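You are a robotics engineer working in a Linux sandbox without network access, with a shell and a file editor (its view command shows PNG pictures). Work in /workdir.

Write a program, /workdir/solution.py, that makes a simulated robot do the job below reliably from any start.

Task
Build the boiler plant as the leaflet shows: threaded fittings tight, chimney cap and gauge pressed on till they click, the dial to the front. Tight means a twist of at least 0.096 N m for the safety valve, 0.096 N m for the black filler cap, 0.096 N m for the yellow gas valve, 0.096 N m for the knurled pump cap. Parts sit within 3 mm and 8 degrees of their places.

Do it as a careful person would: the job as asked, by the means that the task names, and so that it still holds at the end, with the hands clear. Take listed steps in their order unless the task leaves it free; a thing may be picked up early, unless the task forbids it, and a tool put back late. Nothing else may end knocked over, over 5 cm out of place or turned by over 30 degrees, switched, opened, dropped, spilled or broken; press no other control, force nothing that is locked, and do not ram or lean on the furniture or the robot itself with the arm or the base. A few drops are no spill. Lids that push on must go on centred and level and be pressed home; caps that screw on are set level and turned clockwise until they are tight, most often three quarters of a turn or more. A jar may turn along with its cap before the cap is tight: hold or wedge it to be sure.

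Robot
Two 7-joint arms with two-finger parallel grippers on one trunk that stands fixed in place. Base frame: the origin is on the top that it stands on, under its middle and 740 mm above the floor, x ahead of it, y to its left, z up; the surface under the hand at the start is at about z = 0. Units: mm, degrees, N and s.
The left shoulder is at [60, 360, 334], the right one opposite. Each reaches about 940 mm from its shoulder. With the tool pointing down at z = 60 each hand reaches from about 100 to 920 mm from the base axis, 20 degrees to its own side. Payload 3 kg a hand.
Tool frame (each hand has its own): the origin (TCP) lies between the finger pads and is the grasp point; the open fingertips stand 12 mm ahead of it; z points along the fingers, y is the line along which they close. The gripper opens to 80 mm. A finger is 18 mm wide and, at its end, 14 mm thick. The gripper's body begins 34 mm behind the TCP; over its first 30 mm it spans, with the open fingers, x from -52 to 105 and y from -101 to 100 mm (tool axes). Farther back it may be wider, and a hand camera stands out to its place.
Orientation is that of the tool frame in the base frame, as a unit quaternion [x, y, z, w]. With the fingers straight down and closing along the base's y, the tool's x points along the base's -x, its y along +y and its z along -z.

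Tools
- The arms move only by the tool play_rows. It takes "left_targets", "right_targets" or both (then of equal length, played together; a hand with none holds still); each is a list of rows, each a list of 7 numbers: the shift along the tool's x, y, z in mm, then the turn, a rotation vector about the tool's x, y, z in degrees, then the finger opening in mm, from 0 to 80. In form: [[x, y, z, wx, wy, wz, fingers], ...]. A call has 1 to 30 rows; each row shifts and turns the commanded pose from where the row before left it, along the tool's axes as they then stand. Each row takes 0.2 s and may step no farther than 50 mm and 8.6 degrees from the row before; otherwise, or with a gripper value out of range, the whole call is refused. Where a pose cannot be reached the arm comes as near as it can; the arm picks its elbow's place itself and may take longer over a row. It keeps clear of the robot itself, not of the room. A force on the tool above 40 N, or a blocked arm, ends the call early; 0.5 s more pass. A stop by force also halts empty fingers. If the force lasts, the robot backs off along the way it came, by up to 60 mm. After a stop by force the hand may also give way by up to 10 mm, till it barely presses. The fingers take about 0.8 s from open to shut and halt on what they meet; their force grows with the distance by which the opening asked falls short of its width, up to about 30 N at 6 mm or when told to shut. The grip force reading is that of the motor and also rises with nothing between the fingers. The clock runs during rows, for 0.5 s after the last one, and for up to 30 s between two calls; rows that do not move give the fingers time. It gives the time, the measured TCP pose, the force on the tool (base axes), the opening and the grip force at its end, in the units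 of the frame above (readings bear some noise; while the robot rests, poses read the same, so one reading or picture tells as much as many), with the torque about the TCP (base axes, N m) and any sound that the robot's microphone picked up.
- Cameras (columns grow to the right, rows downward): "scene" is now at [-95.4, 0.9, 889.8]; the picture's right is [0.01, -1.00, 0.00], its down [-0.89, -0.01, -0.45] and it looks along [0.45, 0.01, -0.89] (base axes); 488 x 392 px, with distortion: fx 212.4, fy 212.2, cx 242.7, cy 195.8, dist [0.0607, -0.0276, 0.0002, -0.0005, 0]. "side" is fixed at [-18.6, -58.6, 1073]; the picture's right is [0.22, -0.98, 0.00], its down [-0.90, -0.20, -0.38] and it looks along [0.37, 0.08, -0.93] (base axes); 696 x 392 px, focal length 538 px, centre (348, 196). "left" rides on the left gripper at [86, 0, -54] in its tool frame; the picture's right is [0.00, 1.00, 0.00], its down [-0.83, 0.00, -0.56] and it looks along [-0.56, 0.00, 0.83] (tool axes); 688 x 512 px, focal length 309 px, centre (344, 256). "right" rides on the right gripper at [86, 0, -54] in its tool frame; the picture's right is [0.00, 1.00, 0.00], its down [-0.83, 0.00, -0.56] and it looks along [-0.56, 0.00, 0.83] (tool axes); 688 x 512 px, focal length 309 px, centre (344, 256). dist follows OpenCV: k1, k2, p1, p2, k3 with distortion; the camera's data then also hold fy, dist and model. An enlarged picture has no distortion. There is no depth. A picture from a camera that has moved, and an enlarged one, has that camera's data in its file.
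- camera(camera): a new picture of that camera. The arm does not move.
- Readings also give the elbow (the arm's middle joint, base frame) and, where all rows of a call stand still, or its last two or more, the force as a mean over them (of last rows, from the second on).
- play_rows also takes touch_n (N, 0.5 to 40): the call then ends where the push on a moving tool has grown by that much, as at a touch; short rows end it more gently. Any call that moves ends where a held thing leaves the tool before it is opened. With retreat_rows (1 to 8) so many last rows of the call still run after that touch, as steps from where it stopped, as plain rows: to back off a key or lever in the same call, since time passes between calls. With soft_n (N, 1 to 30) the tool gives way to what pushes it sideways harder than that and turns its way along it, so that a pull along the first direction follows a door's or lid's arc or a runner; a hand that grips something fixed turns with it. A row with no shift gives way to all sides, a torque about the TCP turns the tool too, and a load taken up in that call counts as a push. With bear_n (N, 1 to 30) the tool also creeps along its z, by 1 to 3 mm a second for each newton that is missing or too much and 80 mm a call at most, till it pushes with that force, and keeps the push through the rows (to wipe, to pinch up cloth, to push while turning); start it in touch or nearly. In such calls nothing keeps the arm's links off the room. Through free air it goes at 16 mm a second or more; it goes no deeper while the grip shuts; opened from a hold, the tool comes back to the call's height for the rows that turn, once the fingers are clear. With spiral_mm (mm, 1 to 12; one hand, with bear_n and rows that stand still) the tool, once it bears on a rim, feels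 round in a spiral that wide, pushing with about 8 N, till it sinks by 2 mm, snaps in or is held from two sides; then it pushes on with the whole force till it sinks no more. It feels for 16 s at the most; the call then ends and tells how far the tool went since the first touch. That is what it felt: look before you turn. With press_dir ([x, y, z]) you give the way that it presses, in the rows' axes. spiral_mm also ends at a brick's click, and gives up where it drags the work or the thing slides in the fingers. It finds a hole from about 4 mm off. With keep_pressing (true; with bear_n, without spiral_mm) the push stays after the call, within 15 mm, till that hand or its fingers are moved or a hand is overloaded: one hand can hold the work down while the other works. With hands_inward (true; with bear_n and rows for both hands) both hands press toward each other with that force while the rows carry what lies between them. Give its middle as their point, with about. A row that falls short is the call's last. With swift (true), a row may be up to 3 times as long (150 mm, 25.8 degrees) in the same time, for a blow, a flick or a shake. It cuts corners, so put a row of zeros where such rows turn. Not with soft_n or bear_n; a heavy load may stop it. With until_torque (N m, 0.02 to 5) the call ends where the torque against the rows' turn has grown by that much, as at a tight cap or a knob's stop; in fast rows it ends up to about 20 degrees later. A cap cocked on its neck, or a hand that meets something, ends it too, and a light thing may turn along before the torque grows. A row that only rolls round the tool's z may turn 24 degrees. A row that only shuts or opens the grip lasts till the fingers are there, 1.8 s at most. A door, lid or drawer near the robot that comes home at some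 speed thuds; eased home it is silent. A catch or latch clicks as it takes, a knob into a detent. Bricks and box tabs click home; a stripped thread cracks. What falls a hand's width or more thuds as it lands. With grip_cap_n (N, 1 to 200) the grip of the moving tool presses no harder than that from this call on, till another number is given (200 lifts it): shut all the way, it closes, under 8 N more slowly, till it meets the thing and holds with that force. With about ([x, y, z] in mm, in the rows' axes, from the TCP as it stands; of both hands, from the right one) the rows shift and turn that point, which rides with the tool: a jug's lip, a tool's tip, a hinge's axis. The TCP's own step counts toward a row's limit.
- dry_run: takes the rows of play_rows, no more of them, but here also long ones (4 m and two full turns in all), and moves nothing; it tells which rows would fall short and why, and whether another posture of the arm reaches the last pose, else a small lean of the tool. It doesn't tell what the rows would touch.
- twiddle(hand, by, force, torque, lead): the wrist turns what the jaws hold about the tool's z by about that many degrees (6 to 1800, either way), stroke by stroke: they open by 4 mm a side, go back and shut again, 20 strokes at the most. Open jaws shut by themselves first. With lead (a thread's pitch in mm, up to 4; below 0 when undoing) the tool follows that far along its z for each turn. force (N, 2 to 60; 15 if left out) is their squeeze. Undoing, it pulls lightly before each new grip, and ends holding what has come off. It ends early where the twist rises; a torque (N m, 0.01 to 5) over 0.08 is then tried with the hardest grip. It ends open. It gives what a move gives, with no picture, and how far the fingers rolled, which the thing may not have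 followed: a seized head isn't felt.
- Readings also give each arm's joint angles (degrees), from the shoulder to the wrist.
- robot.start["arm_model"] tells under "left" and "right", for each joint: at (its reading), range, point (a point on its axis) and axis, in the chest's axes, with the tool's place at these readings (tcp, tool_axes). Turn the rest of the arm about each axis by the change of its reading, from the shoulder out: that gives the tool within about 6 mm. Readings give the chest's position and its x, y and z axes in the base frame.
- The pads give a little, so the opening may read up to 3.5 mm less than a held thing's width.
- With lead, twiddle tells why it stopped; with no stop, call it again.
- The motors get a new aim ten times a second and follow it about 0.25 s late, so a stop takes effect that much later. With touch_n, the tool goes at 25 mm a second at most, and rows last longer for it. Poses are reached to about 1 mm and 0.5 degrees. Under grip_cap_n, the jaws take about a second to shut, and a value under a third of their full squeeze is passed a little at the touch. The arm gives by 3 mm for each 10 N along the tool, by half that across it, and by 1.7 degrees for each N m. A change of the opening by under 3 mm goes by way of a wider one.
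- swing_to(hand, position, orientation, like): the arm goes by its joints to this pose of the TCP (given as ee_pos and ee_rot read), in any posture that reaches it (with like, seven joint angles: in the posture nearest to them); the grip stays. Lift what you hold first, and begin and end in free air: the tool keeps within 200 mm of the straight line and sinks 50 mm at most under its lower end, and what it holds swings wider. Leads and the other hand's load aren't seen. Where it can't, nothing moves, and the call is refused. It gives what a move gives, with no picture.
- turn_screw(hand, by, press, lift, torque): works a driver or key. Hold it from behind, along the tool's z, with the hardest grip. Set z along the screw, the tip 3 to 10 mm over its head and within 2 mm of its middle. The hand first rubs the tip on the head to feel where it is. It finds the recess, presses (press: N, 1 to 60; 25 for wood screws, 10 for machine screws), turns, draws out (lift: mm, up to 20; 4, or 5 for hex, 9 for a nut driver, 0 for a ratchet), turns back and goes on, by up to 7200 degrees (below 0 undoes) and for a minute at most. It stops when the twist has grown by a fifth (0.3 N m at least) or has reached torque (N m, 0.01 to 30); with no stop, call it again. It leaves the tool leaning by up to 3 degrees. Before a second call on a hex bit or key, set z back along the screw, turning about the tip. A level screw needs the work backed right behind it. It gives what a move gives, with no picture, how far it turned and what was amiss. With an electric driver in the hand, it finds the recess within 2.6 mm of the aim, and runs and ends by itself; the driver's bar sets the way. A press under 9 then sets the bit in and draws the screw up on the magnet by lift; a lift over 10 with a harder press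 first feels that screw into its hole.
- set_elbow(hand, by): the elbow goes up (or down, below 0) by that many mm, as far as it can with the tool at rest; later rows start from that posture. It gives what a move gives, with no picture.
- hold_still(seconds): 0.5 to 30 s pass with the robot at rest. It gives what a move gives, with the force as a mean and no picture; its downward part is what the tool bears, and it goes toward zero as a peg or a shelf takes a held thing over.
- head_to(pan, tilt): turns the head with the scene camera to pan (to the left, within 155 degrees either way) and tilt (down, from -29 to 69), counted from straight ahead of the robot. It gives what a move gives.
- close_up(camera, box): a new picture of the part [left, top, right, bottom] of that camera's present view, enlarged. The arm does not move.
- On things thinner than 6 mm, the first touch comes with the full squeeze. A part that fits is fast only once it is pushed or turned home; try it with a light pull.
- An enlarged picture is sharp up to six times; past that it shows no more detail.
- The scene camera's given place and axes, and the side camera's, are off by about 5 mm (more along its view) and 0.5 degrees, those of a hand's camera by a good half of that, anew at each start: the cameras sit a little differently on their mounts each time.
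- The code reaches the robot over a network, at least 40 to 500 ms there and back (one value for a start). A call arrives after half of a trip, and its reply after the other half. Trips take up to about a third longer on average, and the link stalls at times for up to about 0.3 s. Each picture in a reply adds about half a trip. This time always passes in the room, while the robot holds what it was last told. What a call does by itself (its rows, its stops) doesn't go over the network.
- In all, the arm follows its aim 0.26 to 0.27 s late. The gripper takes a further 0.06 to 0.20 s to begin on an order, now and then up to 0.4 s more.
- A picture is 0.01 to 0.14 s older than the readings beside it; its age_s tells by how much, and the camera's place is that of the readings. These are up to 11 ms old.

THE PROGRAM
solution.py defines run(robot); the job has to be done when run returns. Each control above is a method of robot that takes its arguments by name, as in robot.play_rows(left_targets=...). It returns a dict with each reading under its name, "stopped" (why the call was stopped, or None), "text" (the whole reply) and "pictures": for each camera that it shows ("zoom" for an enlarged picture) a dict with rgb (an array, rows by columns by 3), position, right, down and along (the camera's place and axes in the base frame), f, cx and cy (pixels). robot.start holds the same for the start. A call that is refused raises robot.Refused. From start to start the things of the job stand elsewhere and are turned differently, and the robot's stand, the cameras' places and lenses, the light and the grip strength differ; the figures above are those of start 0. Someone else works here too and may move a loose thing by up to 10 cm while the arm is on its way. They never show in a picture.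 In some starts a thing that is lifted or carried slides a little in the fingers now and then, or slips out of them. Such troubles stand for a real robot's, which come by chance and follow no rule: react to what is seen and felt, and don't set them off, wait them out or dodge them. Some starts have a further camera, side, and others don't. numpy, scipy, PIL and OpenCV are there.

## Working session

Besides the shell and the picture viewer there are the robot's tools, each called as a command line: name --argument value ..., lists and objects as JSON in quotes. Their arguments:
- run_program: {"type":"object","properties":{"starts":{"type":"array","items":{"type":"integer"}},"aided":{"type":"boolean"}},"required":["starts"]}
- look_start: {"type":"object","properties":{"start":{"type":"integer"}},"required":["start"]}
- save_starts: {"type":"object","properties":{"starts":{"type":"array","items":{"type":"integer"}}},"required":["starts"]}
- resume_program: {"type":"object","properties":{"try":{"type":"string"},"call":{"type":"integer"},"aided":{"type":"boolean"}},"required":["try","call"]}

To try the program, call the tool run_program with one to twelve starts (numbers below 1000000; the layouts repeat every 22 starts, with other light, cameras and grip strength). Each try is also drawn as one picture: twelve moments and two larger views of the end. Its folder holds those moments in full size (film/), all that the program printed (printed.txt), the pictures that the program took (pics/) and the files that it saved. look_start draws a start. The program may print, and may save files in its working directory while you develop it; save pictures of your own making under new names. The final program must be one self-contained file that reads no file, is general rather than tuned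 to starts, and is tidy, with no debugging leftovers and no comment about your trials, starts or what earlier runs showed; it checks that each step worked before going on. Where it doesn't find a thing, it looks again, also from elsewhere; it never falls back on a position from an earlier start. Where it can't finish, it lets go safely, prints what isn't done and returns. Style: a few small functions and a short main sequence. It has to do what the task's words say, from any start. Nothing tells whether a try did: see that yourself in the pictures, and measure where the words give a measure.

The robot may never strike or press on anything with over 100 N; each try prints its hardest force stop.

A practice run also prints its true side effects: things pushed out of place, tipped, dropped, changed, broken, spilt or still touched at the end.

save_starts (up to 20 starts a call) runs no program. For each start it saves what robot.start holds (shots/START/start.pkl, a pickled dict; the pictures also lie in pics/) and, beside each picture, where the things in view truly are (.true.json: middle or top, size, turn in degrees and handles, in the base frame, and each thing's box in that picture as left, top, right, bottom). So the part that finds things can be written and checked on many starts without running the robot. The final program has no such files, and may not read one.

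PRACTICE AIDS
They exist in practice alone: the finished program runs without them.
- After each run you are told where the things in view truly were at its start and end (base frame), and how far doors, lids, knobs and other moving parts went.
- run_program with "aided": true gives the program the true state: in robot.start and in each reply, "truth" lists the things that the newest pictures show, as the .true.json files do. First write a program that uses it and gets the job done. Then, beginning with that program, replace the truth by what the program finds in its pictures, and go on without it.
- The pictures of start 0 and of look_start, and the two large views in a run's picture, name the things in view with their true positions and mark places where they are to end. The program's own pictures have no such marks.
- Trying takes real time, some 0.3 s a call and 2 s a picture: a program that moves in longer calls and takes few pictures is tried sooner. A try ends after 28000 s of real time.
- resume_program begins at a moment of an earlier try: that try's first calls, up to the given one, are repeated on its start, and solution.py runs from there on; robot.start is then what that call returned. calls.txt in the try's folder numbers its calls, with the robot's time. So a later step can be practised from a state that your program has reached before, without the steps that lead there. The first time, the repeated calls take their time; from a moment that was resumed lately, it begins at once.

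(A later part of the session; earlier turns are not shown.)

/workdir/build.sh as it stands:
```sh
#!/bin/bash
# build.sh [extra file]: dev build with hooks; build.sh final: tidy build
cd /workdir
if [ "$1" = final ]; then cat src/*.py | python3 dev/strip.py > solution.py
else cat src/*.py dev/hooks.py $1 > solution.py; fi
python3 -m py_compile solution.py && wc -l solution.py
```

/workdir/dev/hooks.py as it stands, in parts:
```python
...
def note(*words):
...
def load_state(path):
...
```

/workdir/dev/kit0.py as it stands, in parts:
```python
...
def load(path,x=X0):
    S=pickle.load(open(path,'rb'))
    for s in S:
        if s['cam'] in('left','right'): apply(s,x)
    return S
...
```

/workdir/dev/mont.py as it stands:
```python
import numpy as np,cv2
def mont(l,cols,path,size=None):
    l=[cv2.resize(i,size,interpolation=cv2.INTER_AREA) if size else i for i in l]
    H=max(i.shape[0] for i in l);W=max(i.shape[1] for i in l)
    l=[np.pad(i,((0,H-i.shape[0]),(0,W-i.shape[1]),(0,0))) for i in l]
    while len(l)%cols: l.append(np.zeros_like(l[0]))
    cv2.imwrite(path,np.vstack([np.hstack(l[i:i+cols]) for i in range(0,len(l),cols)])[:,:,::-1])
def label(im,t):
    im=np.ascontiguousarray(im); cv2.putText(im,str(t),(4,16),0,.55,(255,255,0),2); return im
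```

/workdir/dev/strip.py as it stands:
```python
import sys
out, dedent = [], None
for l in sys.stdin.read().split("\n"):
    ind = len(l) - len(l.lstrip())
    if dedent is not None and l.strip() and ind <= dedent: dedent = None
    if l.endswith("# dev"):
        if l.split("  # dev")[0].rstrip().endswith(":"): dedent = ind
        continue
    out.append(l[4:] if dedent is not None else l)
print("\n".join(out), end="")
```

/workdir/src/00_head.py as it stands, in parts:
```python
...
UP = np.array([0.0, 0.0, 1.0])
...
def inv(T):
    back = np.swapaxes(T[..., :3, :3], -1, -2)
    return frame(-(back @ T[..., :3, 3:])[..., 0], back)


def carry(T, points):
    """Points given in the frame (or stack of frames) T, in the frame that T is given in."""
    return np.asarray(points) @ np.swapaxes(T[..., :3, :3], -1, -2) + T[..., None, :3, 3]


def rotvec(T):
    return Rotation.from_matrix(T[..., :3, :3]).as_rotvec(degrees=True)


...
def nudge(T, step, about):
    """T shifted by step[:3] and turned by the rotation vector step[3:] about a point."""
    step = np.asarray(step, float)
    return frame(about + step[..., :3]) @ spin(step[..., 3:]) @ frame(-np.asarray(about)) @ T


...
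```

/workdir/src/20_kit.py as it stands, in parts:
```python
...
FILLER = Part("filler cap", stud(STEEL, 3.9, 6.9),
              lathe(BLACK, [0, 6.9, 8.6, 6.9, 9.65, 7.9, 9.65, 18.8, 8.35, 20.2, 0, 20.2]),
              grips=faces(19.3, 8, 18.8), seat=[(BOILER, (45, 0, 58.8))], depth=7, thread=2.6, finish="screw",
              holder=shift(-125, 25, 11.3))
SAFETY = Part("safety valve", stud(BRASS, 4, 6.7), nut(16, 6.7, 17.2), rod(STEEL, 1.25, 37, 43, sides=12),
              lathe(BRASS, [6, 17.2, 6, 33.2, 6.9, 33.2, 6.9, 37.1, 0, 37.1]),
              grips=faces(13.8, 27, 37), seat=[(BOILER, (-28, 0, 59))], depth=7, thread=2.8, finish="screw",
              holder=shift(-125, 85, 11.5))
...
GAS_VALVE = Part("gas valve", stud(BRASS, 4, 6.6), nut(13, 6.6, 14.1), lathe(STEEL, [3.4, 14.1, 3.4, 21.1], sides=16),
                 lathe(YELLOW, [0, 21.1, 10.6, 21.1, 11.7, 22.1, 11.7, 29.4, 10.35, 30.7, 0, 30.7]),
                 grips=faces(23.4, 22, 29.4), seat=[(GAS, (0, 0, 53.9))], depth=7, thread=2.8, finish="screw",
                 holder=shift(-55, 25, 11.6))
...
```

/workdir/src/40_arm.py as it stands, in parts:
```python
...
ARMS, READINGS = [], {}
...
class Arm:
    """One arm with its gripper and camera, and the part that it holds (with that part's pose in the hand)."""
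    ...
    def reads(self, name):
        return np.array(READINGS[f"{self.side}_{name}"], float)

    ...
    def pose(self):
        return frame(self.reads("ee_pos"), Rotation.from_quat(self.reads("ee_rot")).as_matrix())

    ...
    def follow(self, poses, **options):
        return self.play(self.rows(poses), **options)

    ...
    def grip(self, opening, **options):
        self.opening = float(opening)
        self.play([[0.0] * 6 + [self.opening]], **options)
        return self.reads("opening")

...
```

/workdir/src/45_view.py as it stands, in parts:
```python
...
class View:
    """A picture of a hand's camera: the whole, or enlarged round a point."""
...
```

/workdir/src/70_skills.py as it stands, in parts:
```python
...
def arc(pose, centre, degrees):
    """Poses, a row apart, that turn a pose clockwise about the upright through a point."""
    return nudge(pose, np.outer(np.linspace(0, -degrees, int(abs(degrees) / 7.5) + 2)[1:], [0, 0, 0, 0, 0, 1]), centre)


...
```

```bash
cd /workdir; ls runs/018_start10; grep -n "until_torque" runs/018_start10/log.txt | tail -6 | cut -c1-420; echo; grep -n -A3 "gripped filler" runs/018_start3/log.txt | cut -c1-250 | head -24; cat runs/018_start10/printed.txt | tail -30 | cut -c1-300
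```

```text
calls.txt
film
film.png
log.txt
pics
printed.txt
solution.py
states
views
162:[ 315 cpu   8 t 287.0]   play r 15 {'until_torque': 0.1} [327.  141.1  87.4] F [-0.5 -1.1 -0.1] T [-0.01 -0.04  0.  ] w 21.8 
167:[ 323 cpu   8 t 296.9]   play r 15 {'until_torque': 0.1} [326.6 139.7  88.2] F [ 0.  -0.4  0.3] T [-0.03 -0.04  0.05] w 21.6 
172:[ 331 cpu   8 t 306.2]   play r 15 {'until_torque': 0.1} [325.6 140.2  88. ] F [-0.1  0.6  0.6] T [ 0.01 -0.05 -0.03] w 21.7 row 12: the torque grew by the amount asked; 
177:[ 351 cpu   8 t 326.1]   play r 15 {'until_torque': 0.1} [326.5 141.   89.4] F [-1.5  1.5 -0.1] T [-0.01  0.02 -0.02] w 21.8 row 3: the torque grew by the amount asked; 
182:[ 367 cpu   8 t 343.6]   play r 15 {'until_torque': 0.1} [325.9 139.8  88.2] F [-0.8  0.9  0. ] T [0.02 0.01 0.01] w 21.6 row 3: the torque grew by the amount asked; 
187:[ 381 cpu   8 t 360.6]   play r 15 {'until_torque': 0.1} [326.4 141.2  87.9] F [-1.   1.3  0.1] T [0.03 0.02 0.  ] w 22.0 row 3: the torque grew by the amount asked; 

168:[ 314 cpu  14 t 271.8] gripped filler cap 19.5 19.30 -1.28 -0.06 -0.79 35.2
169-[ 317 cpu  14 t 273.2]   play l 8 {'touch_n': 3} [ 255.6 -355.5   27.2] F [0.5 2.7 0.5] T [-0.11 -0.02 -0.03] w 19.5 row 3: touch; 
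170-[ 319 cpu  14 t 274.7]   play l 3  [ 255.6 -355.6   27.2] F [1.7 3.3 0.3] T [ 0.04  0.01 -0.11] w 19.5 
171-[ 321 cpu  14 t 275.9]   play l 1  [ 254.3 -356.5   27.5] F [ 0.3 -1.1  0.9] T [-0.02 -0.02 -0.03] w 25.9 
--
196:[ 358 cpu  16 t 325.9] gripped filler cap 19.1 19.30 0.68 0.17 -0.41 34.7
197-[ 361 cpu  16 t 327.4]   play l 8 {'touch_n': 3} [ 253.3 -354.    27.5] F [-0.6  0.6  0.2] T [-0.2  -0.04 -0.13] w 18.9 row 3: touch; 
198-[ 363 cpu  16 t 328.9]   play l 3  [ 253.9 -354.8   27.6] F [-2.   2.1 -0.7] T [ 0.09  0.04 -0.16] w 18.9 
199-[ 364 cpu  16 t 330.4]   play l 1  [ 254.6 -355.3   28.3] F [-0.1  0.3 -0.3] T [-0.01  0.01  0.  ] w 25.0 
--
224:[ 397 cpu  18 t 378.2] gripped filler cap 19.5 19.30 -0.26 0.06 -0.52 35.2
225-[ 400 cpu  18 t 379.7]   play l 8 {'touch_n': 3} [ 254.6 -353.3   27.2] F [0.2 1.  0.7] T [-0.06 -0.01  0.08] w 19.5 row 3: touch; 
226-[ 403 cpu  18 t 381.1]   play l 3  [ 254.6 -353.7   27.2] F [-0.8  4.1 -0.7] T [-0.05  0.05  0.09] w 19.5 
227-[ 405 cpu  18 t 383.0]   play l 1  [ 254.7 -354.7   27.4] F [1.1 0.8 0.1] T [ 0.02  0.   -0.03] w 25.6 
--
252:[ 438 cpu  19 t 431.0] gripped filler cap 19.2 19.30 0.67 -0.22 -1.06 34.7
253-[ 440 cpu  19 t 432.4]   play l 8 {'touch_n': 3} [ 253.3 -353.7   27. ] F [-0.6  0.3  0.3] T [-0.15  0.01 -0.05] w 19.2 row 3: touch; 
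254-[ 443 cpu  19 t 433.9]   play l 3  [ 253.3 -353.7   27. ] F [-2.2  1.   1.9] T [ 0.15  0.04 -0.16] w 19.2 
255-[ 444 cpu  19 t 435.2]   play l 1  [ 254.  -353.9   27.2] F [ 0.8  1.1 -0.5] T [ 0.   -0.03 -0.02] w 25.2 
--
280:[ 479 cpu  20 t 484.5] gripped filler cap 17.6 19.30 -0.20 -1.09 -0.63 35.3
281-[ 483 cpu  20 t 487.0]   play l 8 {'touch_n': 3} [ 253.2 -353.4   56.4] F [-0.3 -0.2  0.2] T [-0.04 -0.01  0.02] w 17.8 
282-[ 488 cpu  20 t 492.1]   play l 19  [424.5 -94.4 150.7] F [ 0.2  0.1 -0.8] T [0.   0.   0.04] w 17.8 
283-[ 488 cpu  20 t 492.1] travel left 1.13 0.41 [ 54.  18.  -3. 127.  -6.  26.  23.]
```

```bash
cd /workdir; sed -n 130,160p runs/018_start10/calls.txt | cut -c1-120; ls runs/018_start10/states; grep -n "stroke 11" -A8 runs/018_start10/log.txt | cut -c1-200; grep -n "stroke 15" -A6 runs/018_start3/log.txt | cut -c1-200; grep -n " 6[6-9][0-9]\.[0-9]" runs/018_start3/calls.txt | cut -c1-100
```

```text
130 282.1 s play_rows
131 283.3 s play_rows
132 287.0 s play_rows
133 288.2 s play_rows
134 292.0 s play_rows
135 293.2 s play_rows
136 296.9 s play_rows
137 298.1 s play_rows
138 301.9 s play_rows
139 303.1 s play_rows
140 306.2 s play_rows
141 307.5 s hold_still
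142 308.8 s hold_still
143 310.0 s hold_still
144 311.3 s hold_still
145 312.6 s hold_still
146 313.8 s hold_still
147 315.1 s hold_still
148 316.4 s hold_still
149 317.6 s hold_still
150 318.8 s hold_still
151 320.6 s play_rows
152 323.5 s play_rows
153 324.9 s play_rows
154 326.1 s play_rows
155 327.4 s hold_still
156 328.7 s hold_still
157 329.9 s hold_still
158 331.2 s hold_still
159 332.4 s hold_still
160 333.7 s hold_still
197.pkl
203.pkl
38.pkl
44.pkl
76.pkl
168:[ 323 cpu   8 t 296.9] stroke 11 110.99 T 0.05 F [ 0.  -0.4  0.3] None
169-[ 324 cpu   8 t 298.1]   play r 1  [326.7 139.9  88.3] F [ 0.   0.7 -0.4] T [ 0.01  0.01 -0.01] w 28.7 
170-[ 326 cpu   8 t 301.9]   play r 15  [326.2 139.8  88.4] F [ 0.5 -0.6  0.5] T [ 0.    0.03 -0.02] w 28.7 
171-[ 327 cpu   8 t 303.1]   play r 1  [326.1 139.9  88.4] F [0.1 0.  0.7] T [-0.01 -0.06  0.04] w 21.7 
172-[ 331 cpu   8 t 306.2]   play r 15 {'until_torque': 0.1} [325.6 140.2  88. ] F [-0.1  0.6  0.6] T [ 0.01 -0.05 -0.03] w 21.7 row 12: the torque grew by the amount asked; 
173-[ 339 cpu   8 t 312.6] stroke 12 80.50 T -0.03 F [-0.1  0.6  0.6] -0.02
174-[ 346 cpu   8 t 320.6]   play r 1  [325.6 140.3  87.9] F [-0.7  0.2  0.2] T [-0.04 -0.02 -0.02] w 28.8 
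175-[ 349 cpu   8 t 323.5]   play r 11  [325.9 140.7  88.2] F [-0.1  0.5 -0.1] T [-0.01  0.02 -0.03] w 28.8 
176-[ 350 cpu   8 t 324.9]   play r 1  [326.3 140.9  89.4] F [0.9 0.6 2.2] T [ 0.01 -0.01 -0.01] w 21.4 
395:[ 738 cpu  22 t 683.8] stroke 15 83.96 T -0.01 F [2.6 0.1 0.4] None
396-[ 739 cpu  22 t 685.3]   play l 1  [420.3 -97.8 115.6] F [ 0.3 -0.4 -0.4] T [ 0.04 -0.02  0.  ] w 23.7 
397-[ 742 cpu  22 t 688.6]   play l 12  [426.7 -96.4 115.9] F [ 0.2  0.7 -0.3] T [ 0.01  0.   -0.02] w 23.7 
398-[ 743 cpu  22 t 689.9]   play l 1  [426.7 -96.3 115.9] F [ 0.2 -0.2 -0.2] T [-0.02  0.01  0.02] w 17.7 
399-[ 749 cpu  22 t 692.8]   play l 12 {'until_torque': 0.1} [423.9 -97.6 115.7] F [-0.3 -1.3 -0.6] T [-0.04 -0.02 -0.04] w 18.2 row 11: the torque grew by the amount asked; 
400-[ 763 cpu  22 t 699.7] stroke 16 64.11 T -0.04 F [-0.3 -1.3 -0.6] -0.06
401-[ 776 cpu  22 t 707.8]   play l 1  [423.8 -97.5 115.6] F [ 0.1 -0.5  0.1] T [-0.02  0.    0.  ] w 23.7 
307:307 660.5 s play_rows
308:308 664.6 s play_rows
309:309 666.6 s play_rows
310:310 669.9 s play_rows
311:311 671.2 s play_rows
312:312 674.5 s play_rows
313:313 675.8 s play_rows
314:314 679.2 s play_rows
315:315 680.5 s play_rows
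316:316 683.8 s play_rows
317:317 685.3 s play_rows
318:318 688.6 s play_rows
319:319 689.9 s play_rows
320:320 692.8 s play_rows
321:321 694.2 s hold_still
322:322 695.6 s hold_still
323:323 697.0 s hold_still
324:324 698.3 s hold_still
325:325 699.7 s hold_still
```

```bash
cd /workdir; cat > dev/m_t3.py <<'EOF'


def run(robot):
    n = int(_os.getcwd().split("start")[-1].split("_")[0])
    READINGS.update(robot.start)
    ARMS[:] = [Arm(robot, "left"), Arm(robot, "right")]
    arm = min(ARMS, key=lambda a: a.reads("opening"))
    arm.opening = 0.0
    load_state({10: "/workdir/runs/018_start10/states/76.pkl", 3: "/workdir/runs/018_start3/states/243.pkl"}[n])
    part = {10: GAS_VALVE, 3: FILLER}[n]
    centre = part.pose[:3, 3]
    zero = arm.pose
    def read(label, sec=1.0):
        ts = []
        for _ in range(3):
            READINGS.update(robot.hold_still(seconds=sec))
            ts.append((arm.reads("torque") + np.cross(arm.pose[:3, 3] - centre, arm.reads("wrist_force")) / 1000)[2])
        note(label, "angle %.1f" % rotvec(zero @ inv(arm.pose))[2], "T", np.array(ts).round(3).tolist(), "z %.1f" % arm.pose[2, 3], "Fz", arm.reads("wrist_force")[2], "heard" in READINGS["text"] and READINGS["text"][-80:])
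    def step(deg):
        rows = [[0, 0, 0, *(inv(arm.pose)[:3, :3] @ [0, 0, -deg]), 0.0]]
        about = carry(inv(arm.pose), [centre * [1, 1, 0] + [0, 0, arm.pose[2, 3]]])[0].tolist()
        READINGS.update(robot.play_rows(**{f"{arm.side}_targets": rows}, about=about))
        if "heard" in READINGS["text"]: note(READINGS["text"][-200:])
    read("rest", 3)
    arm.follow(arc(arm.pose, centre, {10: 60, 3: 48}[n]))
    read("pre")
    for k in range(14):
        step(3)
        read("cw")
    for k in range(5):
        step(-2)
        read("ccw")
    for k in range(6):
        step(2)
        read("cw")
    arm.grip(34)
    read("open")
EOF
./build.sh dev/m_t3.py
```

```text
1946 solution.py
```

resume_program --try "018_start10" --call 139

```text
start 10: the program ran to its end; ended at 486 s after 111 calls; force stops 0; side effects: none; picture: runs/019_start10/film.png
truly, at the start (base frame, mm): boiler bedplate middle [380.0, 50.0, 7.0], turned -90.0 degrees; ceramic burner middle [328.0, 381.0, 34.0], turned -78.0 degrees; boiler saddle middle [201.0, 404.0, 33.0], turned 41.0 degrees; boiler saddle middle [203.0, 319.0, 31.0], turned -105.0 degrees; copper boiler middle [479.0, 372.0, 47.0], turned -78.0 degrees; steam dome middle [347.0, -413.0, 15.0], turned -23.0 degrees; black chimney middle [311.0, 218.0, 40.0], turned 59.0 degrees; red gas tank middle [150.0, 88.0, 31.0], turned 177.0 degrees; blue water tank middle [209.0, 167.0, 24.0], turned -146.0 degrees; hand pump middle [405.0, 402.0, 34.0], turned -78.0 degrees; wing valve middle [231.0, -5.0, 10.0], turned -52.0 degrees; pump ram middle [418.0, -415.0, 24.0], turned -19.0 degrees; yellow gas pipe middle [444.0, -206.0, 31.0], turned 98.0 degrees; white feed pipe middle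 [181.0, -262.0, 21.0], turned -86.0 degrees; blue water pipe middle [192.0, -333.0, 7.0], turned -138.0 degrees; safety valve middle [363.0, 70.0, 30.0], turned 137.0 degrees
truly, at the end (base frame, mm): boiler bedplate middle [380.0, 50.0, 7.0], turned -90.0 degrees; ceramic burner middle [328.0, 381.0, 34.0], turned -78.0 degrees; boiler saddle middle [201.0, 404.0, 33.0], turned 41.0 degrees; boiler saddle middle [203.0, 319.0, 31.0], turned -105.0 degrees; copper boiler middle [479.0, 372.0, 47.0], turned -78.0 degrees; steam dome middle [347.0, -413.0, 15.0], turned -23.0 degrees; black chimney middle [311.0, 218.0, 40.0], turned 59.0 degrees; red gas tank middle [326.0, 132.0, 39.0], turned -91.0 degrees; blue water tank middle [209.0, 167.0, 24.0], turned -146.0 degrees; hand pump middle [405.0, 402.0, 34.0], turned -78.0 degrees; wing valve middle [231.0, -5.0, 10.0], turned -52.0 degrees; pump ram middle [418.0, -415.0, 24.0], turned -19.0 degrees; yellow gas pipe middle [444.0, -206.0, 31.0], turned 98.0 degrees; white feed pipe middle [181.0, -262.0, 21.0], turned -86.0 degrees; blue water pipe middle [192.0, -333.0, 7.0], turned -138.0 degrees; safety valve middle [363.0, 70.0, 30.0], turned 137.0 degrees
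```

```bash
cd /workdir; cut -c28-170 runs/019_start10/log.txt
```

```text
 angle -0.2 T [-0.01, 0.02, -0.02] z 88.2 Fz 0.40 False
ay r 9  [325.2 140.4  88.1] F [ 0.8 -0.5  0.1] T [ 0.    0.03 -0.03] w 21.7 
angle 60.0 T [0.04, -0.001, -0.0] z 88.1 Fz -0.20 False
ngle 62.8 T [0.03, -0.01, 0.04] z 88.1 Fz 0.60 False
ngle 65.9 T [0.02, 0.001, 0.04] z 88.0 Fz -0.70 False
ngle 68.9 T [0.01, 0.029, 0.05] z 88.0 Fz 0.50 False
ngle 71.9 T [0.042, 0.092, 0.012] z 88.1 Fz 0.50 False
ngle 74.8 T [0.083, 0.093, 0.082] z 88.4 Fz 1.40 False
ngle 77.7 T [0.051, 0.05, 0.08] z 88.3 Fz 0.70 False
ngle 80.8 T [0.081, 0.05, 0.04] z 88.3 Fz -0.10 False
ngle 83.8 T [0.13, 0.1, 0.132] z 87.9 Fz 2.20 False
ngle 86.9 T [0.152, 0.13, 0.141] z 88.0 Fz 0.60 False
ngle 89.6 T [0.132, 0.122, 0.102] z 88.0 Fz 0.90 False
ngle 92.8 T [0.172, 0.123, 0.133] z 88.4 Fz 3.10 False
ngle 95.7 T [0.182, 0.132, 0.131] z 88.2 Fz 1.90 False
ngle 98.8 T [0.151, 0.13, 0.131] z 88.3 Fz -0.60 False
ngle 102.0 T [0.141, 0.121, 0.071] z 88.2 Fz 0.40 False
angle 100.3 T [-0.086, -0.089, -0.048] z 88.2 Fz -0.20 False
angle 98.4 T [-0.179, -0.155, -0.146] z 88.0 Fz 0.20 False
angle 96.1 T [-0.11, -0.079, -0.128] z 88.0 Fz -1.20 False
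angle 94.5 T [-0.129, -0.12, -0.148] z 88.0 Fz 0.10 False
angle 92.1 T [-0.179, -0.17, -0.14] z 87.9 Fz -0.30 False
ngle 93.9 T [0.072, 0.103, 0.091] z 88.0 Fz 0.50 False
ngle 95.9 T [0.142, 0.092, 0.112] z 88.1 Fz 0.50 False
ngle 97.8 T [0.134, 0.144, 0.103] z 88.1 Fz 0.70 False
ngle 99.7 T [0.172, 0.083, 0.032] z 88.0 Fz 0.10 False
ngle 101.7 T [0.1, 0.12, 0.091] z 88.1 Fz 0.10 False
ngle 103.7 T [0.131, 0.081, 0.092] z 88.1 Fz -0.30 False
ay r 1  [325.5 141.3  88.1] F [ 0.   0.3 -0.2] T [-0.01 -0.02 -0.01] w 33.7 
 angle 104.2 T [0.0, 0.021, -0.01] z 88.0 Fz 0.70 False
```

```bash
cd /workdir; python3 - <<'EOF'
s=open('dev/m_t3.py').read()
i=s.index('    read("rest", 3)')
s=s[:i]+'''    arm.follow(arc(arm.pose, centre, {10: 60, 3: 45}[n]))
    read("pre")
    note("grip", arm.reads("grip_force"), arm.reads("opening"))
    for k in range(9):
        step(5)
        read("cw")
    for force in (16, 200):
        arm.grip(arm.reads("opening") + 7)
        arm.follow(arc(arm.pose, centre, -30))
        arm.grip(0, grip_cap_n=force)
        note("grip", arm.reads("grip_force"), arm.reads("opening"))
        for k in range(5):
            step(5)
            read("cw")
    arm.grip(arm.reads("opening") + 7)
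    arm.follow(arc(arm.pose, centre, -30))
    if n == 10:
        r = robot.twiddle(hand=arm.side, by=40, force=30, torque=0.2)
        note(r["text"][-600:])
'''
open('dev/m_t3.py','w').write(s)
EOF
./build.sh dev/m_t3.py
```

```text
1951 solution.py
```

resume_program --try "018_start10" --call 139

```text
start 10: the program ran to its end; ended at 456 s after 89 calls; force stops 0; side effects: none; picture: runs/020_start10/film.png
truly, at the start (base frame, mm): boiler bedplate middle [380.0, 50.0, 7.0], turned -90.0 degrees; ceramic burner middle [328.0, 381.0, 34.0], turned -78.0 degrees; boiler saddle middle [201.0, 404.0, 33.0], turned 41.0 degrees; boiler saddle middle [203.0, 319.0, 31.0], turned -105.0 degrees; copper boiler middle [479.0, 372.0, 47.0], turned -78.0 degrees; steam dome middle [347.0, -413.0, 15.0], turned -23.0 degrees; black chimney middle [311.0, 218.0, 40.0], turned 59.0 degrees; red gas tank middle [150.0, 88.0, 31.0], turned 177.0 degrees; blue water tank middle [209.0, 167.0, 24.0], turned -146.0 degrees; hand pump middle [405.0, 402.0, 34.0], turned -78.0 degrees; wing valve middle [231.0, -5.0, 10.0], turned -52.0 degrees; pump ram middle [418.0, -415.0, 24.0], turned -19.0 degrees; yellow gas pipe middle [444.0, -206.0, 31.0], turned 98.0 degrees; white feed pipe middle [181.0, -262.0, 21.0], turned -86.0 degrees; blue water pipe middle [192.0, -333.0, 7.0], turned -138.0 degrees; safety valve middle [363.0, 70.0, 30.0], turned 137.0 degrees
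truly, at the end (base frame, mm): boiler bedplate middle [380.0, 50.0, 7.0], turned -90.0 degrees; ceramic burner middle [328.0, 381.0, 34.0], turned -78.0 degrees; boiler saddle middle [201.0, 404.0, 33.0], turned 41.0 degrees; boiler saddle middle [203.0, 319.0, 31.0], turned -105.0 degrees; copper boiler middle [479.0, 372.0, 47.0], turned -78.0 degrees; steam dome middle [347.0, -413.0, 15.0], turned -23.0 degrees; black chimney middle [311.0, 218.0, 40.0], turned 59.0 degrees; red gas tank middle [326.0, 132.0, 39.0], turned -89.0 degrees; blue water tank middle [209.0, 167.0, 24.0], turned -146.0 degrees; hand pump middle [405.0, 402.0, 34.0], turned -78.0 degrees; wing valve middle [231.0, -5.0, 10.0], turned -52.0 degrees; yellow gas pipe middle [444.0, -206.0, 31.0], turned 98.0 degrees; white feed pipe middle [181.0, -262.0, 21.0], turned -86.0 degrees; blue water pipe middle [192.0, -333.0, 7.0], turned -138.0 degrees; safety valve middle [363.0, 70.0, 30.0], turned 137.0 degrees; black filler cap middle [248.0, -252.0, 21.0], turned -78.0 degrees
```

resume_program --try "018_start3" --call 319

```text
start 3: the program ran to its end; ended at 839 s after 88 calls; force stops 0; side effects: none; picture: runs/021_start3/film.png
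truly, at the start (base frame, mm): boiler bedplate middle [380.0, -50.0, 7.0], turned -90.0 degrees; ceramic burner middle [295.0, 434.0, 26.0], turned 144.0 degrees; boiler saddle middle [194.0, 190.0, 23.0], turned 65.0 degrees; boiler saddle middle [138.0, 66.0, 23.0], turned -68.0 degrees; copper boiler middle [482.0, 316.0, 47.0], turned -77.0 degrees; steam dome middle [419.0, -523.0, 15.0], turned -149.0 degrees; black chimney middle [274.0, 154.0, 40.0], turned -80.0 degrees; red gas tank middle [215.0, -43.0, 31.0], turned 126.0 degrees; blue water tank middle [193.0, 264.0, 29.0], turned -135.0 degrees; hand pump middle [354.0, 263.0, 34.0], turned 83.0 degrees; wing valve middle [605.0, -411.0, 6.0], turned -47.0 degrees; pump ram middle [416.0, -262.0, 34.0], turned -175.0 degrees; yellow gas pipe middle [217.0, -130.0, 21.0], turned 141.0 degrees; white feed pipe middle [510.0, -308.0, 31.0], turned -122.0 degrees; blue water pipe middle [560.0, -462.0, 21.0], turned -157.0 degrees; safety valve middle [491.0, -490.0, 22.0], turned 66.0 degrees
truly, at the end (base frame, mm): boiler bedplate middle [380.0, -50.0, 7.0], turned -90.0 degrees; ceramic burner middle [296.0, 435.0, 25.0], turned 144.0 degrees; boiler saddle middle [426.0, 52.0, 31.0], turned -90.0 degrees; boiler saddle middle [425.0, -151.0, 31.0], turned -90.0 degrees; copper boiler middle [417.0, -49.0, 79.0], turned -90.0 degrees; steam dome middle [419.0, -523.0, 15.0], turned -149.0 degrees; black chimney middle [274.0, 154.0, 40.0], turned -80.0 degrees; red gas tank middle [215.0, -43.0, 31.0], turned 126.0 degrees; blue water tank middle [193.0, 264.0, 29.0], turned -135.0 degrees; hand pump middle [354.0, 263.0, 34.0], turned 83.0 degrees; wing valve middle [605.0, -411.0, 6.0],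 turned -47.0 degrees; pump ram middle [416.0, -260.0, 34.0], turned -176.0 degrees; yellow gas pipe middle [217.0, -130.0, 21.0], turned 141.0 degrees; white feed pipe middle [510.0, -307.0, 31.0], turned -123.0 degrees; blue water pipe middle [560.0, -462.0, 21.0], turned -157.0 degrees; safety valve middle [491.0, -490.0, 22.0], turned 66.0 degrees
```

```bash
cd /workdir; for r in 020_start10 021_start3; do echo == $r; cut -c25-400 runs/$r/log.txt | grep -v " play " | cut -c1-330; done
```

```text
== 020_start10
re angle 59.8 T [-0.01, -0.0, 0.03] z 88.0 Fz -0.30 False
rip 25.2 21.7
w angle 65.0 T [-0.0, 0.001, 0.02] z 87.9 Fz 0.30 False
w angle 69.7 T [-0.01, 0.029, -0.001] z 87.9 Fz -0.10 False
w angle 74.8 T [0.032, 0.042, 0.031] z 88.1 Fz -0.10 False
w angle 79.9 T [0.082, 0.072, 0.052] z 88.2 Fz 0.80 False
w angle 84.8 T [0.123, 0.102, 0.124] z 88.5 Fz 0.90 False
w angle 90.1 T [0.183, 0.142, 0.152] z 88.4 Fz 0.60 False
w angle 94.8 T [0.11, 0.19, 0.13] z 88.3 Fz 0.20 False
w angle 99.8 T [0.151, 0.14, 0.171] z 88.2 Fz -0.30 False
w angle 104.8 T [0.059, 0.091, 0.08] z 88.2 Fz 0.50 False
rip 14.3 22.1
w angle 79.9 T [0.032, 0.031, 0.021] z 88.4 Fz -0.10 False
w angle 84.9 T [0.103, 0.052, 0.052] z 88.4 Fz 0.80 False
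w angle 89.8 T [0.091, 0.159, 0.141] z 88.3 Fz -0.30 False
w angle 94.8 T [0.141, 0.092, 0.101] z 88.4 Fz -0.20 False
w angle 100.0 T [0.031, 0.032, 0.031] z 88.3 Fz -0.70 False
rip 25.2 21.7
w angle 74.5 T [0.113, 0.134, 0.113] z 87.5 Fz -0.60 False
w angle 79.8 T [0.111, 0.111, 0.081] z 87.6 Fz -0.80 False
w angle 84.9 T [0.121, 0.1, 0.12] z 88.0 Fz -0.40 False
w angle 89.8 T [0.191, 0.18, 0.189] z 88.6 Fz -0.40 False
w angle 94.6 T [0.171, 0.18, 0.16] z 88.4 Fz 0.30 False
4, -6.3, 66.6, 4.9]
2, 647.3]
0.2, 87.9]
.0, 0.0, 0.004]
 0.0, 0.1]
, -0.04, 0.03]
.02, -0.01]


6, 26.1, 11.0, 123.7, -10.1, 30.8, 68.4]
6.6, 581.5]
1, 334.1]
0.0], [0.0, 1.0, 0.0], [0.0, 0.0, 1.0]]
.0]


e wrist rose to the torque asked for
== 021_start3
re angle 44.6 T [-0.022, -0.011, 0.029] z 115.8 Fz 0.40 False
rip 34.4 17.5
w angle 49.8 T [-0.02, 0.01, 0.041] z 115.8 Fz 0.20 False
w angle 54.6 T [0.029, 0.028, 0.038] z 115.8 Fz 0.40 False
w angle 59.9 T [0.017, 0.035, 0.048] z 115.9 Fz 0.40 False
w angle 64.8 T [0.077, 0.094, 0.058] z 115.9 Fz 0.30 False
w angle 69.5 T [0.123, 0.08, 0.06] z 115.9 Fz 0.30 False
w angle 74.9 T [0.087, 0.089, 0.027] z 115.6 Fz 0.00 False
w angle 79.7 T [0.067, 0.017, 0.078] z 115.6 Fz -0.40 False
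w angle 84.7 T [0.09, 0.048, 0.119] z 115.7 Fz 0.40 False
w angle 89.5 T [0.08, 0.054, -0.002] z 115.6 Fz 0.20 False
rip 13.9 18.5
w angle 64.7 T [0.019, 0.008, -0.008] z 115.4 Fz 0.50 False
w angle 69.8 T [0.039, 0.041, -0.001] z 115.4 Fz 0.60 False
w angle 74.5 T [0.049, 0.059, 0.045] z 115.4 Fz -0.10 False
w angle 79.7 T [0.111, 0.078, 0.108] z 115.3 Fz 0.00 False
w angle 84.7 T [0.048, 0.068, 0.099] z 115.3 Fz 0.60 False
rip 35.2 18.1
w angle 59.7 T [0.166, 0.107, 0.1] z 115.4 Fz 0.10 False
w angle 64.7 T [0.044, 0.073, 0.088] z 115.3 Fz 0.10 False
w angle 69.7 T [0.098, 0.139, 0.097] z 115.2 Fz 0.00 False
w angle 74.5 T [0.226, 0.18, 0.156] z 115.2 Fz 1.00 False
w angle 79.6 T [0.154, 0.188, 0.136] z 115.1 Fz 0.20 False
```

```bash
cd /workdir; grep -n "stroke 11" -A4 runs/018_start0/log.txt | cut -c1-130; grep " 57[5-9]\.[0-9] \| 58[0-9]\.[0-9] " runs/018_start0/calls.txt; ls runs/018_start0/states; python3 - <<'EOF'
s=open('dev/m_t3.py').read()
i=s.index('    arm.follow(arc(arm.pose, centre, {10')
s=s[:i].replace('3: "/workdir/runs/018_start3/states/243.pkl"}','3: "/workdir/runs/018_start3/states/243.pkl", 0: "/workdir/runs/018_start0/states/215.pkl"}').replace("3: FILLER}","3: FILLER, 0: SAFETY}")+'''    width = arm.reads("opening")
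    for k, level in enumerate((0.05, 0.08, 0.11, 0.14, 0.17, 0.2, 0.25, 0.3, 0.4, 0.6)):
        stopped = arm.follow(arc(arm.pose, centre, 100 if k == 0 else 45), until_torque=level)
        turned = rotvec(zero @ inv(arm.pose))[2]
        read("level %.2f %s" % (level, stopped and stopped[:22]), 0.5)
        arm.grip(width + 9)
        arm.follow(arc(nudge(zero, [0, 0, 0, 0, 0, -turned], centre), centre, -turned))
        View(arm, centre + UP * 9, 14)
        arm.grip(0)
'''
open('dev/m_t3.py','w').write(s)
EOF
./build.sh dev/m_t3.py
```

```text
339:[ 598 cpu  28 t 575.6] stroke 11 110.92 T 0.01 F [ 0.2 -0.3  0.8] None
340-[ 599 cpu  28 t 577.0]   play l 1  [424.7  28.8 134.4] F [ 0.9 -0.7 -0.2] T [-0.01  0.    0.01] w 19.0 
341-[ 602 cpu  28 t 580.9]   play l 15  [424.1  27.  135.5] F [-0.4  0.4  0.2] T [0.01 0.02 0.02] w 19.0 
342-[ 604 cpu  28 t 582.1]   play l 1  [424.1  27.3 135.2] F [0.5 0.3 0.9] T [ 0.03 -0.02 -0.03] w 13.0 
343-[ 611 cpu  28 t 585.4]   play l 15 {'until_torque': 0.1} [424.1  27.5 134.8] F [-0.1 -0.1  0.2] T [ 0.01  0.   -0.07] w 13.1 r
274 575.6 s play_rows
275 577.0 s play_rows
276 580.9 s play_rows
277 582.1 s play_rows
278 585.4 s play_rows
279 586.8 s hold_still
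280 588.1 s hold_still
281 589.4 s hold_still
107.pkl
138.pkl
144.pkl
176.pkl
182.pkl
215.pkl
29.pkl
335.pkl
341.pkl
61.pkl
68.pkl
1941 solution.py
```

resume_program --try "018_start10" --call 139

```text
start 10: the program ran to its end; ended at 408 s after 80 calls; force stops 0; side effects: bp tap is still touched; picture: runs/022_start10/film.png
truly, at the start (base frame, mm): boiler bedplate middle [380.0, 50.0, 7.0], turned -90.0 degrees; ceramic burner middle [328.0, 381.0, 34.0], turned -78.0 degrees; boiler saddle middle [201.0, 404.0, 33.0], turned 41.0 degrees; boiler saddle middle [203.0, 319.0, 31.0], turned -105.0 degrees; copper boiler middle [479.0, 372.0, 47.0], turned -78.0 degrees; steam dome middle [347.0, -413.0, 15.0], turned -23.0 degrees; black chimney middle [311.0, 218.0, 40.0], turned 59.0 degrees; red gas tank middle [150.0, 88.0, 31.0], turned 177.0 degrees; blue water tank middle [209.0, 167.0, 24.0], turned -146.0 degrees; hand pump middle [405.0, 402.0, 34.0], turned -78.0 degrees; wing valve middle [231.0, -5.0, 10.0], turned -52.0 degrees; pump ram middle [418.0, -415.0, 24.0], turned -19.0 degrees; yellow gas pipe middle [444.0, -206.0, 31.0], turned 98.0 degrees; white feed pipe middle [181.0, -262.0, 21.0], turned -86.0 degrees; blue water pipe middle [192.0, -333.0, 7.0], turned -138.0 degrees; safety valve middle [363.0, 70.0, 30.0], turned 137.0 degrees
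truly, at the end (base frame, mm): boiler bedplate middle [380.0, 50.0, 7.0], turned -90.0 degrees; ceramic burner middle [328.0, 381.0, 34.0], turned -78.0 degrees; boiler saddle middle [201.0, 404.0, 33.0], turned 41.0 degrees; boiler saddle middle [203.0, 319.0, 31.0], turned -105.0 degrees; copper boiler middle [479.0, 372.0, 47.0], turned -78.0 degrees; steam dome middle [347.0, -413.0, 15.0], turned -23.0 degrees; black chimney middle [311.0, 218.0, 40.0], turned 59.0 degrees; red gas tank middle [326.0, 132.0, 39.0], turned -91.0 degrees; blue water tank middle [209.0, 167.0, 24.0], turned -146.0 degrees; hand pump middle [405.0, 402.0, 34.0], turned -78.0 degrees; wing valve middle [231.0, -5.0, 10.0], turned -52.0 degrees; pump ram middle [418.0, -415.0, 24.0], turned -19.0 degrees; yellow gas pipe middle [444.0, -206.0, 31.0], turned 98.0 degrees; white feed pipe middle [181.0, -262.0, 21.0], turned -86.0 degrees; blue water pipe middle [192.0, -333.0, 7.0], turned -138.0 degrees; safety valve middle [363.0, 70.0, 30.0], turned 137.0 degrees
```

```bash
cd /workdir; grep "level\|heard" runs/022_start10/log.txt | cut -c25-190; cat dev/lib.py | sed -n 1,54p | cut -c1-170; cat > dev/v3.py <<'EOF'
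import sys, glob, pickle, cv2, numpy as np
run, out = sys.argv[1], sys.argv[2]
fs = sorted(glob.glob(f"/workdir/runs/{run}/views/*.pkl"))
if len(sys.argv) > 3: fs = [fs[int(k)] for k in sys.argv[3].split(",")]
W = int(sys.argv[4]) if len(sys.argv) > 4 else 300
cols = max(1, 1500 // W)
ims = []
for f in fs:
    im = cv2.imdecode(pickle.load(open(f, "rb"))["png"], 1)[..., ::-1]
    im = cv2.resize(im, (W, W * 3 // 4), interpolation=cv2.INTER_AREA).copy()
    cv2.putText(im, f[-8:-4], (3, 14), 0, 0.5, (0, 255, 255), 1)
    ims.append(im)
cols = min(cols, len(ims))
while len(ims) % cols: ims.append(ims[0] * 0)
cv2.imwrite(out, np.vstack([np.hstack(ims[i:i + cols]) for i in range(0, len(ims), cols)]))
EOF
python3 dev/v3.py 022_start10 tmp/a.png
```

```text
evel 0.05 stopped in row 12 (rig angle 73.2 T [0.01, -0.039, -0.04] z 88.2 Fz -0.70 False
evel 0.08 stopped in row 3 (righ angle 6.2 T [-0.05, -0.01, -0.04] z 88.4 Fz -0.20 False
evel 0.11 stopped in row 3 (righ angle 6.0 T [-0.072, -0.07, -0.05] z 88.5 Fz 0.20 False
evel 0.14 stopped in row 3 (righ angle 5.9 T [-0.101, -0.07, -0.1] z 88.3 Fz -0.50 False
evel 0.17 stopped in row 3 (righ angle 7.3 T [-0.05, -0.05, -0.07] z 88.3 Fz 0.50 False
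evel 0.20 stopped in row 3 (righ angle 7.3 T [-0.041, -0.05, -0.07] z 88.2 Fz 1.00 False
evel 0.25 stopped in row 4 (righ angle 22.4 T [-0.029, 0.031, 0.031] z 88.3 Fz 0.00 False
evel 0.30 None angle 44.4 T [0.2, 0.179, 0.129] z 88.3 Fz -0.50 False
evel 0.40 None angle 44.6 T [0.2, 0.18, 0.18] z 88.0 Fz 0.70 False
evel 0.60 None angle 44.6 T [0.139, 0.168, 0.108] z 88.5 Fz -0.10 False
import glob, sys, pickle, json, time
sys.path.insert(0,'/workdir/dev')
from mont import *
for _f in sorted(glob.glob('/workdir/src/*.py'))+['/workdir/dev/hooks.py']: exec(compile(open(_f).read(),_f,'exec'))
class Fake:
    def __init__(s,n=0): s.start=pickle.load(open(f'/workdir/shots/{n}/start.pkl','rb'))
def boot(n=0):
    r=Fake(n); READINGS.update(r.start); ARMS[:]=[Arm(r,'left'),Arm(r,'right')]; return r
BY={t.name:t for t in FURNITURE+PARTS}
def load_view(path):
    d=pickle.load(open(path,'rb')); v=View.__new__(View); v.__dict__.update(d); v.rgb=cv2.imdecode(d['png'],1); del v.png
    v.arm=ARMS[d['side']=='right']; return v
def load_views(run): return [load_view(p) for p in sorted(glob.glob(run+'/views/*.pkl'))]
_lv=load_view
def load_view(path):
    v=_lv(path)
    if hasattr(v,'parts'): v.robot_parts=[([PALM,FINGER,WRIST][k],p) for k,p in v.parts]
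    else:
        v.robot_parts=[(PALM,v.hand)]+[(FINGER,p) for p in v.hand@finger_poses(v.opening)]
        v.arm_balls=np.concatenate([v.beside,POST_BALLS])
    return v
TRUE={'boiler bedplate':PLATE,'ceramic burner':BURNER,'copper boiler':BOILER,'steam dome':DOME,'black chimney':CHIMNEY,'red gas tank':GAS,'blue water tank':WATER,'hand pu
def truth(n):
    out={}
    for f in glob.glob(f'/workdir/shots/{n%22}/pics/*.true.json'):
        for t in json.load(open(f))['things']:
            if t['name'] not in TRUE: continue
            th=TRUE[t['name']]
            if th is LEFT_SADDLE and th in out and out[th]['centre']!=t['centre']: th=RIGHT_SADDLE
            out[th]=t
    return out
def true_pose(th,t): return frame(t['centre'])@turn('z',t['yaw'])@frame(-th.shape.middle)
def reset():
    BENCH[:]=[[70,-680],[725,760]]
    for t in FURNITURE+PARTS: t.pose=None
    for a in ARMS: a.mount=HERE
def draw(v,things=None,k=1):
    im=cv2.resize(v.rgb,None,fx=k,fy=k,interpolation=cv2.INTER_CUBIC) if k!=1 else v.rgb.copy()
    for t in things or standing():
        p,*_=visible_outline(t,v,2000)
        for u in (v.project(carry(t.pose,p))+.5)*k-.5: cv2.circle(im,tuple(int(round(x*8)) for x in u),4,(0,255,255),-1,16,3)
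    return im
def crop(v,p,rad,things=None,px=200,tag=''):
    u=v.project(np.array([p],float))[0]; z=px/2/(rad*v.f/np.linalg.norm(p-v.eye))
    M=np.array([[-z,0,px/2+z*u[0]],[0,-z,px/2+z*u[1]]]); im=cv2.convertScaleAbs(cv2.warpAffine(v.rgb,M,(px,px),flags=cv2.INTER_CUBIC),alpha=1.25)
    for t in things or []:
        q,*_=visible_outline(t,v,600)
        if len(q):
            for w in v.project(carry(t.pose,q))@M[:,:2].T+M[:,2]: cv2.circle(im,tuple(int(round(x*8)) for x in w),4,(0,255,255),-1,16,3)
    return label(im,tag) if tag else im
RUNS={0:'013_start0',2:'013_start2',**{n:f'014_start{n}' for n in (1,3,4,5,6,7,8,9,10,15,18,19)}}
def gainmap(v,m):
    g=GAINS[m][v.colours].reshape(v.rgb.shape[:2]); im=np.stack([np.clip(-g,0,1)*160,np.clip(g,0,1)*255,(v.colours.reshape(g.shape)>=COVERED*HUE_COUNT.prod())*120],-1)
    return (im*.75+v.rgb*.25).astype('u1')
```

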